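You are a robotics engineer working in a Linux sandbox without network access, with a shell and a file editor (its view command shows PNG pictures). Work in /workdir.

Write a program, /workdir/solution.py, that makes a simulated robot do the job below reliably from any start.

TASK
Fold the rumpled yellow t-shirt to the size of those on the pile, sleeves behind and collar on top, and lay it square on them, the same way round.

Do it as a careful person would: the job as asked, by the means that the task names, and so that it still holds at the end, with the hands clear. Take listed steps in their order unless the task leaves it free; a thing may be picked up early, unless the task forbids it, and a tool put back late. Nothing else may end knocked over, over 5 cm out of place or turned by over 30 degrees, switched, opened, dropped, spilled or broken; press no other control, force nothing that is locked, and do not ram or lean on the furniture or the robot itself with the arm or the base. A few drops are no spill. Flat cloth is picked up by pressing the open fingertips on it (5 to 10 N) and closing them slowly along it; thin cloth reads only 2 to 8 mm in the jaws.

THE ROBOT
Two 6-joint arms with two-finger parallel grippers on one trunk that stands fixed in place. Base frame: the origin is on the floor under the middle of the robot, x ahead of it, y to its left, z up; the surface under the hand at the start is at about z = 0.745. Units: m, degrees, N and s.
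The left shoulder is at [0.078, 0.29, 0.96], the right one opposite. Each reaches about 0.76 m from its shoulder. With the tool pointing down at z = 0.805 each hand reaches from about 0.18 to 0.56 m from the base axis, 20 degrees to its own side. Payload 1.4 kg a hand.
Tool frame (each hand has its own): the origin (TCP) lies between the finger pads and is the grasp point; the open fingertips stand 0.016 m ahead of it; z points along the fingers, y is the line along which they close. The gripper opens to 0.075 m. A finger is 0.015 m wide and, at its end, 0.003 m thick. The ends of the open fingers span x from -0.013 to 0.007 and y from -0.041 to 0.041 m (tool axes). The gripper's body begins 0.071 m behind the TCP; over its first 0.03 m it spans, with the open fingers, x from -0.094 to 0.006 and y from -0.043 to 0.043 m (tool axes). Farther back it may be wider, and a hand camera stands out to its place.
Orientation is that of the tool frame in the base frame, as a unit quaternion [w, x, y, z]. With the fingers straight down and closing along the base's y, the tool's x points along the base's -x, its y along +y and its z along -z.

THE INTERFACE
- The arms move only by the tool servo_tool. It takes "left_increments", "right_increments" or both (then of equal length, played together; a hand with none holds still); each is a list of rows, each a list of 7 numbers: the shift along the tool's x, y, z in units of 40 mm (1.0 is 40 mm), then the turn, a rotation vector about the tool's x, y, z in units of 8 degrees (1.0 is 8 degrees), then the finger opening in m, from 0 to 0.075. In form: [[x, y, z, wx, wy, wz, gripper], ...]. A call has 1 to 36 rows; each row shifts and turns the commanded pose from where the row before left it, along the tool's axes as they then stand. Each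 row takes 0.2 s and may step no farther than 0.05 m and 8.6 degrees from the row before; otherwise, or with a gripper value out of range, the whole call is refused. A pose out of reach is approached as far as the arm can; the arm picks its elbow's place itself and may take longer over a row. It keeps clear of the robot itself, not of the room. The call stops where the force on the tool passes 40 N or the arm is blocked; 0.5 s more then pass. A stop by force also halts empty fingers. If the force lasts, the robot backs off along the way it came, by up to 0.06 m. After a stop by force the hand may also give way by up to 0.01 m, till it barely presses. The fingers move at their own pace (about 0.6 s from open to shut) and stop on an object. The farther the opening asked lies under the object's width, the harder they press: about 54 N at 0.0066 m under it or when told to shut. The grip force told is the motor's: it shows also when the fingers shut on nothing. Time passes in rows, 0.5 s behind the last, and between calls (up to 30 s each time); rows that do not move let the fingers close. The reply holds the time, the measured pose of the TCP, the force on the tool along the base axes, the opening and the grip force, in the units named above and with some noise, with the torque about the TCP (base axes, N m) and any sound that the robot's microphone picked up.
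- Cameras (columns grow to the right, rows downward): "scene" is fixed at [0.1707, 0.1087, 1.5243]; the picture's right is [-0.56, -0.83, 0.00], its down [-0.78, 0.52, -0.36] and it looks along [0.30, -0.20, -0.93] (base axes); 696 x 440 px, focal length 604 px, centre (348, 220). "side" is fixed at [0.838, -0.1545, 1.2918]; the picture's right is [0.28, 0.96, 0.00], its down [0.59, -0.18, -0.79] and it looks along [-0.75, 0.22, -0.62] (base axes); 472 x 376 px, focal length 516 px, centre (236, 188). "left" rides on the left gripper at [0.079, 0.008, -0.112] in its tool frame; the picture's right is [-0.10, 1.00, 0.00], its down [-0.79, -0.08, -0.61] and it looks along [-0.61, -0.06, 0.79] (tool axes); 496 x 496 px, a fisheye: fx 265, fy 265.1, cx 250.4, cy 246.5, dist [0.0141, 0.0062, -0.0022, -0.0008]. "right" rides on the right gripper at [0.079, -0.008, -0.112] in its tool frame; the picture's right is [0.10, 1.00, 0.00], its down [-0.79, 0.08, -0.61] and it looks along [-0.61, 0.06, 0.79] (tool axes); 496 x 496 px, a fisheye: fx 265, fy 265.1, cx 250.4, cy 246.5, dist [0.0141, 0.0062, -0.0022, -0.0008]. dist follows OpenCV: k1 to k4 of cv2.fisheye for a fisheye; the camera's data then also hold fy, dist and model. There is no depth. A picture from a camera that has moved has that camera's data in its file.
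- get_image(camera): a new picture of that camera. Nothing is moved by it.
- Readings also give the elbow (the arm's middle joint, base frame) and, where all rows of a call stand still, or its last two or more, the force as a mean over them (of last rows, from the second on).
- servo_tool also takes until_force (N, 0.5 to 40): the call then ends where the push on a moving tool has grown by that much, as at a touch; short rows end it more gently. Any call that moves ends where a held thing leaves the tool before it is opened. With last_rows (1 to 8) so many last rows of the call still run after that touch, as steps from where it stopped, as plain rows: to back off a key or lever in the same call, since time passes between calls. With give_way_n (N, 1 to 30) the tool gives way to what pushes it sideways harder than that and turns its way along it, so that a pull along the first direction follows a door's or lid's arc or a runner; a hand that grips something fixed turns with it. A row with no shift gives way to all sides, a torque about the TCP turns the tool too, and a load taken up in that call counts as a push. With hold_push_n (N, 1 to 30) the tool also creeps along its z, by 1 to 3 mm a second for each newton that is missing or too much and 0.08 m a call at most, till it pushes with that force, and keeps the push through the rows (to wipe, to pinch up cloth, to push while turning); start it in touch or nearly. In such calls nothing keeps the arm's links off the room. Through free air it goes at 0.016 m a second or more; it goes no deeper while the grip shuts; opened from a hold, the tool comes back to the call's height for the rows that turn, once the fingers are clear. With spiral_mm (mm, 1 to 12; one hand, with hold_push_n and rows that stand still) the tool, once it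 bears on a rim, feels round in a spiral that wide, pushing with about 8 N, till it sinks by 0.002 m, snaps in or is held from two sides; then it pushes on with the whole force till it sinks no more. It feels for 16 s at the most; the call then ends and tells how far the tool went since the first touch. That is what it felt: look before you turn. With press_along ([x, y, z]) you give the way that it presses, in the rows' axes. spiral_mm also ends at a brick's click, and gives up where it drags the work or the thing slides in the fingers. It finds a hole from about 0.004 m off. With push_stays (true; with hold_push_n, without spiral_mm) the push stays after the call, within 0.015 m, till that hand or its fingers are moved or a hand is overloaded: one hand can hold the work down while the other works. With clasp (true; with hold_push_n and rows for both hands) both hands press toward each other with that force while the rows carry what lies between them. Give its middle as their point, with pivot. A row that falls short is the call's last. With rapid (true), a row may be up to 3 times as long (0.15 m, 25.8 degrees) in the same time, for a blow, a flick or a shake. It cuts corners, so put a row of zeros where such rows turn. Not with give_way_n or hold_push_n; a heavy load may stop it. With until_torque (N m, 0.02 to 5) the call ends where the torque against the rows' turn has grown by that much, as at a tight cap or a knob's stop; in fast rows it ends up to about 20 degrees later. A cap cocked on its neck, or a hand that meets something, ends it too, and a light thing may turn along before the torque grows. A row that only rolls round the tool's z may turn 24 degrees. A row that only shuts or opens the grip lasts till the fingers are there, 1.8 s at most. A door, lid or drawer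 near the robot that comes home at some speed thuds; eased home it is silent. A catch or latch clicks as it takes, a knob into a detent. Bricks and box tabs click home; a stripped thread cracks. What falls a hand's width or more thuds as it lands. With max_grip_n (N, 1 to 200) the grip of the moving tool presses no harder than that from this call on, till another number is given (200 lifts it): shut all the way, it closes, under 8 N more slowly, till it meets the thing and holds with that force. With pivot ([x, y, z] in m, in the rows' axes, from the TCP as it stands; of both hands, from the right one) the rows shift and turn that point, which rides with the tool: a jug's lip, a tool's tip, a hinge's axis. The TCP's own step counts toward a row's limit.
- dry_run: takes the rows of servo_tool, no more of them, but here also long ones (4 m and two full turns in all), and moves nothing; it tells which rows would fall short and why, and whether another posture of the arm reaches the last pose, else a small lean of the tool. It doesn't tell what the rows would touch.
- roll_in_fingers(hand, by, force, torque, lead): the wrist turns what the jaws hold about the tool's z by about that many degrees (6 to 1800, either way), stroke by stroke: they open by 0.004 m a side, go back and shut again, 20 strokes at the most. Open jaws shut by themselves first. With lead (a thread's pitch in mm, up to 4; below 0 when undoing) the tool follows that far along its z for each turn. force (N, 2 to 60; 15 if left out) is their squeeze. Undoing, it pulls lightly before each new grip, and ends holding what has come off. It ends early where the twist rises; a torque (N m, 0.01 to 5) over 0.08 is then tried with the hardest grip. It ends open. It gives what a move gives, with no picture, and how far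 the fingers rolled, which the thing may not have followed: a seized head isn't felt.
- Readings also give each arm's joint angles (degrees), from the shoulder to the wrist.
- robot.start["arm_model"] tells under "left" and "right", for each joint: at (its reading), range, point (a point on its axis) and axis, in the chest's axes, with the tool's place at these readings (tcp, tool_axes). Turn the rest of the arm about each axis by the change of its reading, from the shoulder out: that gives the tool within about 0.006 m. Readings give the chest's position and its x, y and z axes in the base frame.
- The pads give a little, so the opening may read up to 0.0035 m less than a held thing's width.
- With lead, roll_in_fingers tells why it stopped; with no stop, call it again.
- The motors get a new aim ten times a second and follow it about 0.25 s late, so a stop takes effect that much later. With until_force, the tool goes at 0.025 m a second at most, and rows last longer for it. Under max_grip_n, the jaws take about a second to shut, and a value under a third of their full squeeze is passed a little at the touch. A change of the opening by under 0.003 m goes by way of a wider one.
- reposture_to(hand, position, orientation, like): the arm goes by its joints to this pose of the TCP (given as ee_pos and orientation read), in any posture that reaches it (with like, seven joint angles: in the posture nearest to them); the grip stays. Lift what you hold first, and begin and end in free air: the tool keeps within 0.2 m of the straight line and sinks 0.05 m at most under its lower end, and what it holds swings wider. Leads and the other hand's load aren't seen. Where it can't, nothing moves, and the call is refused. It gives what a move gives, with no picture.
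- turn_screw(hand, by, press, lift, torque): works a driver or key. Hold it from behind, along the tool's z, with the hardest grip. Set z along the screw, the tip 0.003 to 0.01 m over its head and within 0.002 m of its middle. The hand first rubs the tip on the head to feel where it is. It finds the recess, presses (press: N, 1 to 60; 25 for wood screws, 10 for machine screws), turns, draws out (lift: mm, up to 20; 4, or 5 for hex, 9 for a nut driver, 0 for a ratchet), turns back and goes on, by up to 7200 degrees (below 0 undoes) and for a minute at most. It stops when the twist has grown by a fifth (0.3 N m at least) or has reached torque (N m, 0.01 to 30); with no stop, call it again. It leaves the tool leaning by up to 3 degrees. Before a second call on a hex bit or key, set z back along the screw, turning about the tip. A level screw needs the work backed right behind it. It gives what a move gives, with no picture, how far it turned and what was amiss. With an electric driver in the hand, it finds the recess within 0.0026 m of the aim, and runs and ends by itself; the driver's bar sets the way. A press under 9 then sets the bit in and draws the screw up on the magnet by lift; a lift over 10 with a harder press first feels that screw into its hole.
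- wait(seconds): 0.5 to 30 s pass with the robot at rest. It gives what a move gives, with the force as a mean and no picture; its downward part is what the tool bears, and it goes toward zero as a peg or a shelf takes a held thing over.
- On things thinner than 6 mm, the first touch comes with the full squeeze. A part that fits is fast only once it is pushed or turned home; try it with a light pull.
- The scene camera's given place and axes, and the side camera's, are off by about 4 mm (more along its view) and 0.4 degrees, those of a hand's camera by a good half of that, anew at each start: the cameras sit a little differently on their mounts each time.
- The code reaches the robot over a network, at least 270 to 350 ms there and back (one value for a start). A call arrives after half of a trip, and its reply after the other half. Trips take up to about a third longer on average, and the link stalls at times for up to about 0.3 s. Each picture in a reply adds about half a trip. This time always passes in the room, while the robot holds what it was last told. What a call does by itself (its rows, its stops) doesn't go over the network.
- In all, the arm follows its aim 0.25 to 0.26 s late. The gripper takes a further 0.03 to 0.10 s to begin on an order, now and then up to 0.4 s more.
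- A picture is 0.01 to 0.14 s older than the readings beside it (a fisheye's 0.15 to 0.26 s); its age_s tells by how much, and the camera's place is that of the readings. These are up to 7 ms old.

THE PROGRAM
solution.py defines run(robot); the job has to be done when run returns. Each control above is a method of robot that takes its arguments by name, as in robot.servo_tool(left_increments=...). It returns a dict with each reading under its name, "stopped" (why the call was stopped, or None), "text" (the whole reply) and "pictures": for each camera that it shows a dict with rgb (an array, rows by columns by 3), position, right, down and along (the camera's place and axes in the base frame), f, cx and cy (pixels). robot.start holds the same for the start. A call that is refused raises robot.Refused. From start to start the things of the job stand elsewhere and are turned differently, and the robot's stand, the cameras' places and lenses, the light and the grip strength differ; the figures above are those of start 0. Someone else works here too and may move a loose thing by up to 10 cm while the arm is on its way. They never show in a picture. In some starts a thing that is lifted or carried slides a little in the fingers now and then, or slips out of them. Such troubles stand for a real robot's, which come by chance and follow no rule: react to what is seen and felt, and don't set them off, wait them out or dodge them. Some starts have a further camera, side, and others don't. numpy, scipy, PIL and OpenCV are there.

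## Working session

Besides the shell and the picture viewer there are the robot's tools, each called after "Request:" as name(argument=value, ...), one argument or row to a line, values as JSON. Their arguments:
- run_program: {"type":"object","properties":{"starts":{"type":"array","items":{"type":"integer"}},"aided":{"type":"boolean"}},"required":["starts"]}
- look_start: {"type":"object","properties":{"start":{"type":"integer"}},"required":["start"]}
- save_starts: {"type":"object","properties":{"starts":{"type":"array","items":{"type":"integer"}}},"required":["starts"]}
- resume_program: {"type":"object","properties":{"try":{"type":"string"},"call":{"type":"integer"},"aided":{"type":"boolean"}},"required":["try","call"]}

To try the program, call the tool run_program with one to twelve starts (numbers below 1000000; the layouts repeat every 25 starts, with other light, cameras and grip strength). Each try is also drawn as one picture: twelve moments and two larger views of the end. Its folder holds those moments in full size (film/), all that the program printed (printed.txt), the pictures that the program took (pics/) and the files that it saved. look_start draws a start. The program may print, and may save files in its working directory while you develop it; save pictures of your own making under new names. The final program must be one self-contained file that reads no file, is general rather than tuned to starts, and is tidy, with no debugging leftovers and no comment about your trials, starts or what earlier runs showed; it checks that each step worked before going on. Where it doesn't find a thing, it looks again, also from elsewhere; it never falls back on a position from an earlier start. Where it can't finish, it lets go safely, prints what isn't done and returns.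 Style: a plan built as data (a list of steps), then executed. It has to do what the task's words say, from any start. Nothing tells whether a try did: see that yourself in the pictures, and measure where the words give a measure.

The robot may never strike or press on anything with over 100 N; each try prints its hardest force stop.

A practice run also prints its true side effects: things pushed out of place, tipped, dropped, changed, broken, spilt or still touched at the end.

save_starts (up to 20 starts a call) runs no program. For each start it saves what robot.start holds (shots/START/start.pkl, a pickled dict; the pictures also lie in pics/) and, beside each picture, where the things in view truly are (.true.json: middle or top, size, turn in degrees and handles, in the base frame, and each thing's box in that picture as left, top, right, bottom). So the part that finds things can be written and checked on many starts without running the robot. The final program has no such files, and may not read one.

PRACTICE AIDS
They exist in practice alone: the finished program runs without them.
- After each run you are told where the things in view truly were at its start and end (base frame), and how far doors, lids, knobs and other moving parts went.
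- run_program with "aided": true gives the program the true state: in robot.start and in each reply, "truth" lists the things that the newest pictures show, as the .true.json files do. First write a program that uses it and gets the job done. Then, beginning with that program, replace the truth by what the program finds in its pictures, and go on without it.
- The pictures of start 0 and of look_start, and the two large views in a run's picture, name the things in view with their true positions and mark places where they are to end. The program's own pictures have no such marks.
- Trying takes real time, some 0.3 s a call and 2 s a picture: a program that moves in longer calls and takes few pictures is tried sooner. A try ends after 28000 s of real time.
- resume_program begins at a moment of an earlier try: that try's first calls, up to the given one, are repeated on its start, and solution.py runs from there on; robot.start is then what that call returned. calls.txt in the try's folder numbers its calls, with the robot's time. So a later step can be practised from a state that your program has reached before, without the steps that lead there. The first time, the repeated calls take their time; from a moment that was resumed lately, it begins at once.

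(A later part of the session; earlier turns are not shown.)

View /workdir/pics/v.jpg

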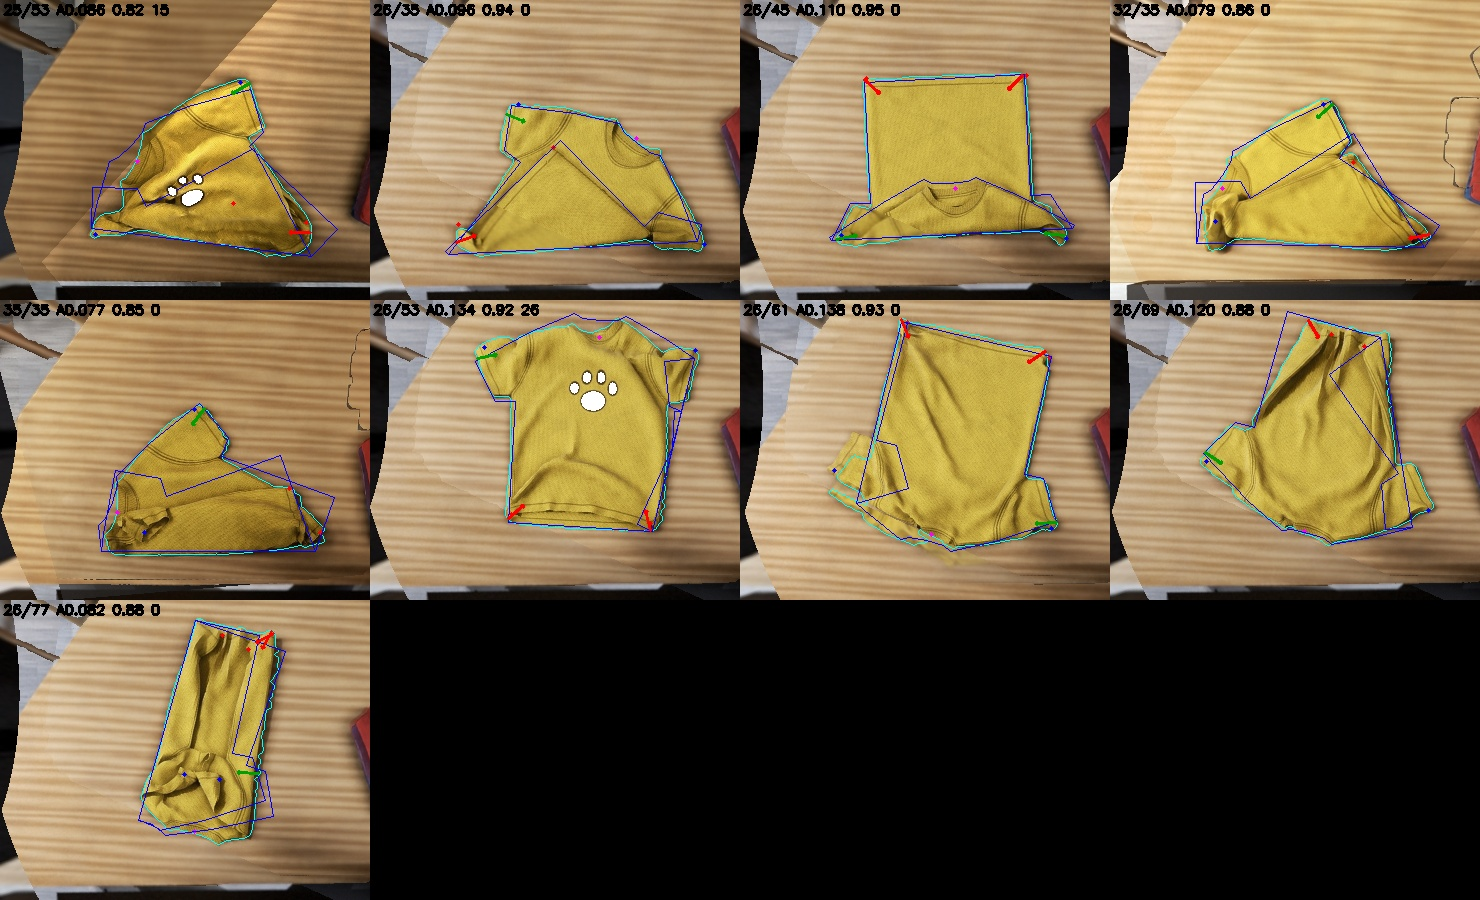

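```bash
cd /workdir; ls; ls dev; cat dev/core.py
```

```text
dev
pics
runs
shots
solution.py
start0
__pycache__
act.py
core.py
core_v1.py
dbg.py
exp014.py
exp017.py
fake.py
ft.py
kin.py
lib0.py
lib1.py
load.py
m_left.png
m_right.png
m_scene.png
mont.py
reg.pkl
reg.py
s.png
sheet.py
shirt.py
shirt_v1.py
surv.py
t1.py
t2.py
t3.py
t4.py
t5.py
t6.py
t7.py
t8.py
t9.py
vis.py
import re
from dataclasses import dataclass

import cv2
import numpy as np
from scipy import ndimage
from scipy.optimize import least_squares, minimize
from scipy.spatial.transform import Rotation
from dbg import log, save, keep, ST  #dbg

HANDS = ("left", "right")
TABLE = 0.745               # height of the table top
TIP = 0.016                 # the fingertips stand this far ahead of the TCP
TOUCH = TABLE + TIP         # height of the TCP when the fingertips touch the table
UP = np.array([0.0, 0.0, 1.0])


# ---------------------------------------------------------------- geometry

def unit(v):
    return np.asarray(v, float) / (np.linalg.norm(v) + 1e-12)


def across(v):
    """The plane vector v, turned a quarter to the left."""
    return np.array([-v[1], v[0]])


def heading(v):
    return float(np.degrees(np.arctan2(v[1], v[0])))


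def direction(degrees):
    return np.array([np.cos(np.radians(degrees)), np.sin(np.radians(degrees))])


def wrap(degrees, period=360.0):
    return (degrees + period / 2) % period - period / 2


def at(xy, z):
    return np.array([xy[0], xy[1], z], float)


def turn(rotvec):
    return cv2.Rodrigues(np.asarray(rotvec, float))[0]


def turn_between(a, b):
    """The rotation vector, in base axes, that takes orientation a to b."""
    return Rotation.from_matrix(b @ a.T).as_rotvec()


def slope_of(function, steps):
    """The function's Jacobian, by differences over such steps."""
    return lambda x: np.array([(function(x + e) - function(x - e)) / (2 * e.sum()) for e in np.diag(steps)]).T


def tool(head=0.0, pitch=0.0, roll=0.0):
    """Fingers down, rolled about themselves, then pitched toward the heading."""
    angles = Rotation.from_euler("ZYZ", [head, -pitch, roll], degrees=True)
    return angles.as_matrix() @ np.diag([-1.0, 1.0, -1.0])


# ---------------------------------------------------------------- arms

class Arm:
    """One arm's kinematics, and how far its true pose lies from its readings."""

    JOINTS = [0, 1, 3, 4, 5, 6]
    MARGIN = np.radians([3, 3, 10, 2.5, 3, 4])
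    # Spread of the unknown errors: joints, base tilt and shift, camera mount turn and shift.
    SPREAD = np.r_[[0.04] * 6, [0.006] * 2, [0.005] * 3, [0.004] * 3, [0.002] * 3]

    def __init__(self, name, start):
        model, chest = start["arm_model"][name], np.array([0.0, 0.0, 0.96])
        self.name = name
        self.zero = np.radians(model["at"])[self.JOINTS]
        limits = np.radians(model["range"])[self.JOINTS]
        self.low, self.high = limits[:, 0] + self.MARGIN, limits[:, 1] - self.MARGIN
        self.points = np.array(model["point"])[self.JOINTS] + chest
        self.axes = np.array([unit(a) for a in np.array(model["axis"])[self.JOINTS]])
        self.tcp = np.array(model["tcp"]) + chest
        self.frame = Rotation.from_matrix(np.array(model["tool_axes"]).T).as_matrix()
        self.base = self.points[0, :2]
        self.errors, self.doubt = np.zeros(len(self.SPREAD)), np.diag(self.SPREAD ** 2)
        self.read(start)
        self.take_reading_as_command()
        self.grip = 0.075 if self.width > 0.02 else 0.0

    def read(self, reply):
        w, x, y, z = reply[f"{self.name}_orientation"]
        self.reading = (np.array(reply[f"{self.name}_ee_pos"]), Rotation.from_quat([x, y, z, w]).as_matrix())
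        self.angles = np.radians(reply[f"{self.name}_joint angles"])[self.JOINTS]
        self.width = reply[f"{self.name}_gripper_width"]
        self.force = np.array(reply[f"{self.name}_contact_force"])

    def take_reading_as_command(self):
        self.command, self.goal = self.reading, self.angles.copy()

    def chain(self, q):
        """Position and axes of the tool, and points and axes of the joints, by the plain model."""
        rot, shift, points, axes = np.eye(3), np.zeros(3), [], []
        for point, axis, angle in zip(self.points, self.axes, q - self.zero):
            points.append(rot @ point + shift)
            axes.append(rot @ axis)
            rot = rot @ turn(axis * angle)
            shift = points[-1] - rot @ point
        return rot @ self.tcp + shift, rot @ self.frame, np.array(points), np.array(axes)

    def true_chain(self, q):
        p, r, points, axes = self.chain(q + self.errors[:6])
        tilt = turn([*self.errors[6:8], 0.0])
        shift = self.points[0] - tilt @ self.points[0] + self.errors[8:11]
        return tilt @ p + shift, tilt @ r, points @ tilt.T + shift, axes @ tilt.T

    def pose(self):
        return self.true_chain(self.angles)[:2]

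    def aim(self):
        return self.true_chain(self.goal)[:2]

    def bearing(self, p):
        return heading(np.asarray(p)[:2] - self.base)

    def reach(self, p):
        return float(np.linalg.norm(np.asarray(p)[:2] - self.base))

    def solve(self, p, r, q=None, rounds=25):
        """Joint readings that bring the tool to p, turned as nearly like r as the joints allow."""
        q = np.clip(self.goal if q is None else q, self.low, self.high)
        for _ in range(rounds):
            here, frame, points, axes = self.true_chain(q)
            weigh = np.diag([0.03, 0.012, 0.02]) @ frame.T
            miss = np.r_[p - here, weigh @ turn_between(frame, r)]
            jac = np.vstack([np.cross(axes, here - points).T, weigh @ axes.T])
            free = np.ones(6, bool)
            for _ in range(3):
                j = jac * free
                step = np.linalg.solve(j.T @ j + 2e-5 * np.eye(6), j.T @ miss)
                stuck = (q <= self.low) & (step < 0) | (q >= self.high) & (step > 0)
                if not stuck.any():
                    break
                free &= ~stuck
            q = np.clip(q + step * min(1.0, 0.3 / (np.abs(step).max() + 1e-9)), self.low, self.high)
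            if np.abs(step).max() < 5e-4:
                break
        return q

    def posture(self, p, r):
        """As solve, but starting from the posture that points the arm at p."""
        bearing = self.bearing(p)
        along = r[:, 2] @ at(direction(bearing), 0.0)
        level = tool(bearing, np.degrees(np.arctan2(along, -r[2, 2])))
        roll = np.arctan2(r[:, 0] @ level[:, 1], r[:, 0] @ level[:, 0])
        q = self.solve(p, level, np.array([np.radians(bearing) * self.axes[0][2], 0.6, 1.7, 0.7, 1.57, 0.0]), 12)
        q[5] += roll * np.sign(self.axes[5] @ self.frame[:, 2])
        return self.solve(p, r, q, 30)

    def true_camera(self, picture):
        """The hand camera's picture with its true place and axes."""
        (p0, r0), (p, r) = self.reading, self.pose()
        rot = r @ turn(self.errors[11:14]) @ r0.T
        place = p + r @ (r0.T @ (picture["position"] - p0) + self.errors[14:17])
        return dict(picture, position=place, **{k: rot @ picture[k] for k in ("right", "down", "along")})

    def learn(self, place, correction, doubt):
        """Take in that the camera, thought to be at place, was found turned and shifted."""
        _, r, points, axes = self.true_chain(self.angles)
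        eye = np.eye(3)

        def about(axis, point):
            return np.r_[axis, np.cross(axis, place - point)]

        def along(axis):
            return np.r_[0.0, 0.0, 0.0, axis]

        effect = np.array([about(a, p) for a, p in zip(axes, points)] + [about(a, points[0]) for a in eye[:2]]
                          + [along(a) for a in eye] + [about(a, place) for a in r.T] + [along(a) for a in r.T]).T
        expected = effect @ self.doubt @ effect.T + doubt
        surprise = correction @ np.linalg.solve(expected, correction)
        log('learn', self.name, np.degrees(correction[:3]).round(1), (correction[3:] * 1000).round(), round(surprise, 1))  #dbg
        if surprise > 45:
            return False
        gain = self.doubt @ effect.T @ np.linalg.inv(expected)
        self.errors = self.errors + gain @ correction
        self.doubt = self.doubt - gain @ effect @ self.doubt
        return True


class Trouble(Exception):
    """A step went wrong; the hands may still hold something."""


@dataclass
class To:
    """Where one hand is to be at the end of a leg; what is None stays as it is."""
    p: object = None
    r: object = None
    grip: object = None


@dataclass
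class Leg:
    """One straight piece of a movement of one hand or both."""
    hands: dict
    step: float = 0.04      # metres a row at most
    rows: int = 1           # rows at least


class Body:
    """Both arms: turns legs into rows, plays them and takes pictures."""

    def __init__(self, robot):
        self.robot = robot
        self.arms = {h: Arm(h, robot.start) for h in HANDS}
        self.time = robot.start["time_s"]
        self.adrift = set()

    def _postures(self, legs, hands):
        """For every row: each hand's joint angles and grip."""
        now = {h: (self.arms[h].goal, self.arms[h].grip) for h in hands}
        for leg in legs:
            tracks, count = {}, leg.rows
            for h in hands:
                arm, (q, grip), to = self.arms[h], now[h], leg.hands.get(h, To())
                p, r = arm.true_chain(q)[:2]
                last = q
                if to.p is not None or to.r is not None:
                    last = arm.posture(p if to.p is None else np.asarray(to.p, float), r if to.r is None else to.r)
                end, frame = arm.true_chain(last)[:2]
                angle = max(np.linalg.norm(turn_between(r, frame)), abs(last - q)[4:].max())
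                tracks[h] = (p, end, q, last, grip, grip if to.grip is None else to.grip)
                count = max(count, int(np.ceil(np.linalg.norm(end - p) / leg.step)),
                            int(np.ceil(np.degrees(angle) / max(8.0, 200 * leg.step))))
            for share in np.arange(1, count + 1) / count:
                for h, (p, end, q, last, grip, last_grip) in tracks.items():
                    between = q + share * (last - q)
                    frame = self.arms[h].true_chain(between)[1]
                    now[h] = (self.arms[h].solve(p + share * (end - p), frame, between), grip + share * (last_grip - grip))
                yield dict(now)

    def _rows(self, legs):
        """For every row and hand: the seven numbers, the pose then commanded, and the joint angles."""
        hands = [h for h in HANDS if any(h in leg.hands for leg in legs)]
        pose = {h: self.arms[h].command for h in hands}
        rows = []
        for posture in self._postures(legs, hands):
            ends = {h: self.arms[h].chain(posture[h][0])[:2] for h in hands}
            swing = {h: turn_between(pose[h][1], ends[h][1]) for h in hands}
            parts = int(max(max(np.linalg.norm(ends[h][0] - pose[h][0]) / 0.148,
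                                np.degrees(np.linalg.norm(swing[h])) / 25.5) for h in hands)) + 1
            shift = {h: (ends[h][0] - pose[h][0]) / parts for h in hands}
            for _ in range(parts):
                rows.append({})
                for h in hands:
                    p, r = pose[h]
                    numbers = [*(r.T @ shift[h] / 0.04), *(np.degrees(r.T @ swing[h]) / parts / 8),
                               min(max(posture[h][1], 0.0), 0.075)]
                    pose[h] = (p + shift[h], turn(swing[h] / parts) @ r)
                    rows[-1][h] = ([float(v) for v in numbers], pose[h], posture[h][0])
        return rows

    @staticmethod
    def _increments(rows):
        return {f"{h}_increments": [row[h][0] for row in rows] for h in rows[0]}

    def can(self, *legs):
        """Whether the arms get through these legs without meeting each other or the trunk."""
        text = self.robot.dry_run(**self._increments(self._rows(legs)[:36]))["text"]
        ST['calls'] += 1; log(f"#{ST['calls']} dry", text[:300].replace('\n', ' / '))  #dbg
        return not re.search(r"row \d+:", text)

    def move(self, *legs):
        """Play the legs in as few calls as may be."""
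        rows = self._rows(legs)
        for first in range(0, len(rows), 36):
            batch = rows[first:first + 36]
            increments = self._increments(batch)
            steps = np.vstack(list(increments.values()))
            rapid = np.linalg.norm(steps[:, :3], axis=1).max() > 1.24 or np.linalg.norm(steps[:, 3:6], axis=1).max() > 1.07
            reply = self.robot.servo_tool(**increments, rapid=bool(rapid))
            self._read(reply)
            for h, (numbers, command, goal) in batch[-1].items():
                self.arms[h].command, self.arms[h].goal, self.arms[h].grip = command, goal, numbers[6]
            keep(self, reply, batch)  #dbg
            if reply["stopped"] or "out of reach" in reply["text"]:
                for h in batch[-1]:
                    self.arms[h].take_reading_as_command()
                    self.adrift.add(h)
                raise Trouble(reply["stopped"] or "a pose was out of reach")

    def _read(self, reply):
        self.time = reply["time_s"]
        for arm in self.arms.values():
            arm.read(reply)

    def settle(self):
        """After a call that was cut short the commanded pose is unknown: set it anew, in free air."""
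        for h in sorted(self.adrift):
            arm = self.arms[h]
            arm.take_reading_as_command()
            x, y, z, w = Rotation.from_matrix(arm.command[1]).as_quat().tolist()
            try:
                self._read(self.robot.reposture_to(hand=h, position=arm.command[0].tolist(), orientation=[w, x, y, z]))
                ST['calls'] += 1; log(f"#{ST['calls']} reposture", h, ((arm.reading[0] - arm.command[0]) * 1000).round())  #dbg
            except self.robot.Refused as refusal:
                print(f"The {h} hand's pose was not set anew: {refusal}")
        self.adrift.clear()

    def picture(self, camera):
        reply = self.robot.get_image(camera=camera)
        picture = reply["pictures"][camera]
        picture = self.arms[camera].true_camera(picture) if camera in self.arms else picture
        keep(self, reply, picture=picture, camera=camera)  #dbg
        return picture


# ---------------------------------------------------------------- the table seen from above

CELL = 0.002                        # metres a cell of the map
CORNER = np.array([0.86, 0.62])     # x and y of the map's first cell; rows run to -x, columns to -y
SHAPE = (380, 570)


def to_cell(xy):
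    """Column and row on the map."""
    return ((CORNER - np.asarray(xy)[..., :2]) / CELL)[..., ::-1]


def to_table(cell):
    return CORNER - np.asarray(cell, float)[..., ::-1] * CELL


def cells_of(mask):
    """Table places of a mask's cells."""
    return CORNER - np.argwhere(mask) * CELL


def sample(image, cells):
    cells = np.asarray(cells, np.float32)
    flat = cells.reshape(-1, cells.shape[-2], 2)
    return cv2.remap(image, flat, None, cv2.INTER_LINEAR).reshape(cells.shape[:-1])


def disc(radius):
    size = 2 * int(round(radius / CELL)) + 1
    return cv2.getStructuringElement(cv2.MORPH_ELLIPSE, (size, size))


def morph(mask, operation, radius):
    return cv2.morphologyEx(mask.astype(np.uint8), operation, disc(radius)) > 0


def largest(mask):
    labels, count = ndimage.label(mask)
    return labels == 1 + np.argmax(np.bincount(labels.ravel())[1:]) if count else mask


def project(picture, points):
    """Pixel places of points in the base frame."""
    axes = np.array([picture["right"], picture["down"], picture["along"]])
    x, y, z = np.moveaxis((points - picture["position"]) @ axes.T, -1, 0)
    if picture.get("model") == "fisheye":
        off = np.hypot(x, y) + 1e-9
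        angle = np.arctan2(off, z)
        bent = angle * np.polyval([*picture["dist"][::-1], 1.0], angle ** 2)
        scale = np.where(angle < 1.05, bent / off, 1e4)
    else:
        scale = 1 / np.maximum(z, 1e-4)
    return np.stack([picture["cx"] + picture["f"] * x * scale,
                     picture["cy"] + picture.get("fy", picture["f"]) * y * scale], -1)


class View:
    """A picture laid onto the plane at height z, with its cells sorted by colour."""

    def __init__(self, picture, z=TABLE):
        self.picture, self.z = picture, z
        grid = to_table(np.stack(np.meshgrid(np.arange(SHAPE[1]), np.arange(SHAPE[0])), -1))
        grid = np.dstack([grid, np.full(SHAPE, z)])
        pixels = project(picture, grid).astype(np.float32)
        self.rgb = cv2.remap(np.ascontiguousarray(picture["rgb"]), pixels, None, cv2.INTER_LINEAR)
        inside = ((pixels > 1) & (pixels < np.array(picture["rgb"].shape[1::-1]) - 2)).all(-1)
        rays = np.linalg.norm(grid - picture["position"], axis=-1)
        self.blur = rays ** 2 / (picture["position"][2] - z) / picture["f"]     # metres a pixel, at worst
        red, green, blue = np.moveaxis(cv2.GaussianBlur(self.rgb.astype(np.float32), (0, 0), 0.8) + 8, -1, 0)
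        warm, golden = np.log(red / green), np.log(green / blue)
        tint = golden - 1.5 * warm
        woody = inside & (red > 70) & (warm > 0.05) & (warm < 0.55) & (golden > 0.2) & (abs(tint) < 0.32)
        woody = woody if woody.any() else np.ones(SHAPE, bool)
        tint -= np.median(tint[woody])
        self.light = np.log(red + green + blue)
        self.yellow = inside & (tint > 0.24) & (golden > 0.35) & (red > 36)
        self.wood = (inside & (abs(tint) < 0.17) & (golden > 0.6 * np.median(golden[woody]))
                     & (red > 0.4 * np.median(red[woody])))
        self.red = inside & (warm > 0.62) & (tint < -0.6) & (red > 45)
        self.blue = inside & (warm < -0.05) & (golden < -0.15)
        self.brown = inside & ~self.yellow & (warm > 0.05) & (golden > 0.12) & (red < 0.62 * np.median(red[woody]))
        self.inside = inside

    def grain(self):
        """The wood's grain at even contrast, and where it is seen."""
        seen = morph(morph(self.wood, cv2.MORPH_CLOSE, CELL), cv2.MORPH_ERODE, 0.006).astype(np.float32)

        def smooth(image, sigma):
            return cv2.GaussianBlur(image * seen, (0, 0), sigma) / (cv2.GaussianBlur(seen, (0, 0), sigma) + 1e-3)

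        detail = smooth(self.light, 1.0) - smooth(self.light, 5.0)
        return detail / np.sqrt(smooth(detail ** 2, 10.0) + 1e-4) * seen, seen > 0


def match_grain(view, reference, span):
    """The turn and shift of a camera that lay its view of the grain on the reference's, and their doubt."""
    (grain, seen), (wanted, known) = view.grain(), reference
    usable = np.argwhere(seen & known & (view.blur < 0.005))
    if len(usable) < 3000:
        return None
    rows, columns = usable[np.random.default_rng(0).choice(len(usable), 4000)].T
    place, values = view.picture["position"], grain[rows, columns]
    rays = np.c_[to_table(np.c_[columns, rows]), np.full(len(rows), TABLE)] - place
    pivot = place + 0.13 * view.picture["along"]

    def found(rot, shift, count=None):
        origin = (pivot + (place - pivot) @ np.swapaxes(rot, -1, -2) + shift)[..., None, :]
        turned = rays[:count] @ np.swapaxes(rot, -1, -2)
        return sample(wanted, to_cell(origin + turned * (TABLE - origin[..., 2:]) / turned[..., 2:]))

    def misfit(x):
        return np.r_[found(turn(x[:3]), x[3:]) - values, x[3:] / 0.006]

    ticks = np.radians(np.arange(-span, span + 0.01, 0.7))
    turns = np.stack(np.meshgrid(ticks, ticks, ticks), -1).reshape(-1, 3)
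    scores = np.concatenate([found(Rotation.from_rotvec(part).as_matrix(), 0.0, 500) @ values[:500]
                             for part in np.array_split(turns, len(turns) // 1000 + 1)])
    guesses = []
    for guess in turns[np.argsort(-scores)[:300]]:
        if len(guesses) < 8 and all(np.linalg.norm(guess - other) > np.radians(1.5) for other in guesses):
            guesses.append(guess)
    fits = [least_squares(misfit, np.r_[guess, 0, 0, 0], slope_of(misfit, [2e-3] * 3 + [1e-3] * 3),
                          x_scale=[1, 1, 1, 0.4, 0.4, 0.4], max_nfev=20) for guess in guesses]
    best = min(fits, key=lambda fit: fit.cost)
    agreement = np.corrcoef(found(turn(best.x[:3]), best.x[3:]), values)[0, 1]
    log('   grain', round(agreement, 2), len(usable), np.degrees(best.x[:3]).round(1), (best.x[3:] * 1000).round())  #dbg
    if not agreement > 0.72:
        return None
    to_camera = np.eye(6)
    to_camera[3:, :3] = np.cross(np.eye(3), place - pivot).T
    doubt = np.linalg.inv(best.jac.T @ best.jac) * 4 + np.diag(np.r_[[0.0022] * 3, [0.0013] * 3] ** 2)
    return to_camera @ best.x, to_camera @ doubt @ to_camera.T


def moved(picture, correction):
    """The picture, with its camera turned and shifted."""
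    axes = {k: turn(correction[:3]) @ picture[k] for k in ("right", "down", "along")}
    return dict(picture, position=picture["position"] + correction[3:], **axes)


def shirt_mask(views):
    """Cells that some view shows yellow and hardly any shows as bare table."""
    votes, against = np.zeros(SHAPE), np.zeros(SHAPE)
    for view in views:
        weight = 1 / np.maximum(view.blur, 0.0015) ** 2
        votes += weight * view.yellow
        against += weight * (view.wood | view.red | view.blue)
    mask = morph(votes > 2.0 * against, cv2.MORPH_OPEN, 0.004)
    return ndimage.binary_fill_holes(largest(morph(mask, cv2.MORPH_CLOSE, 0.004)))
```

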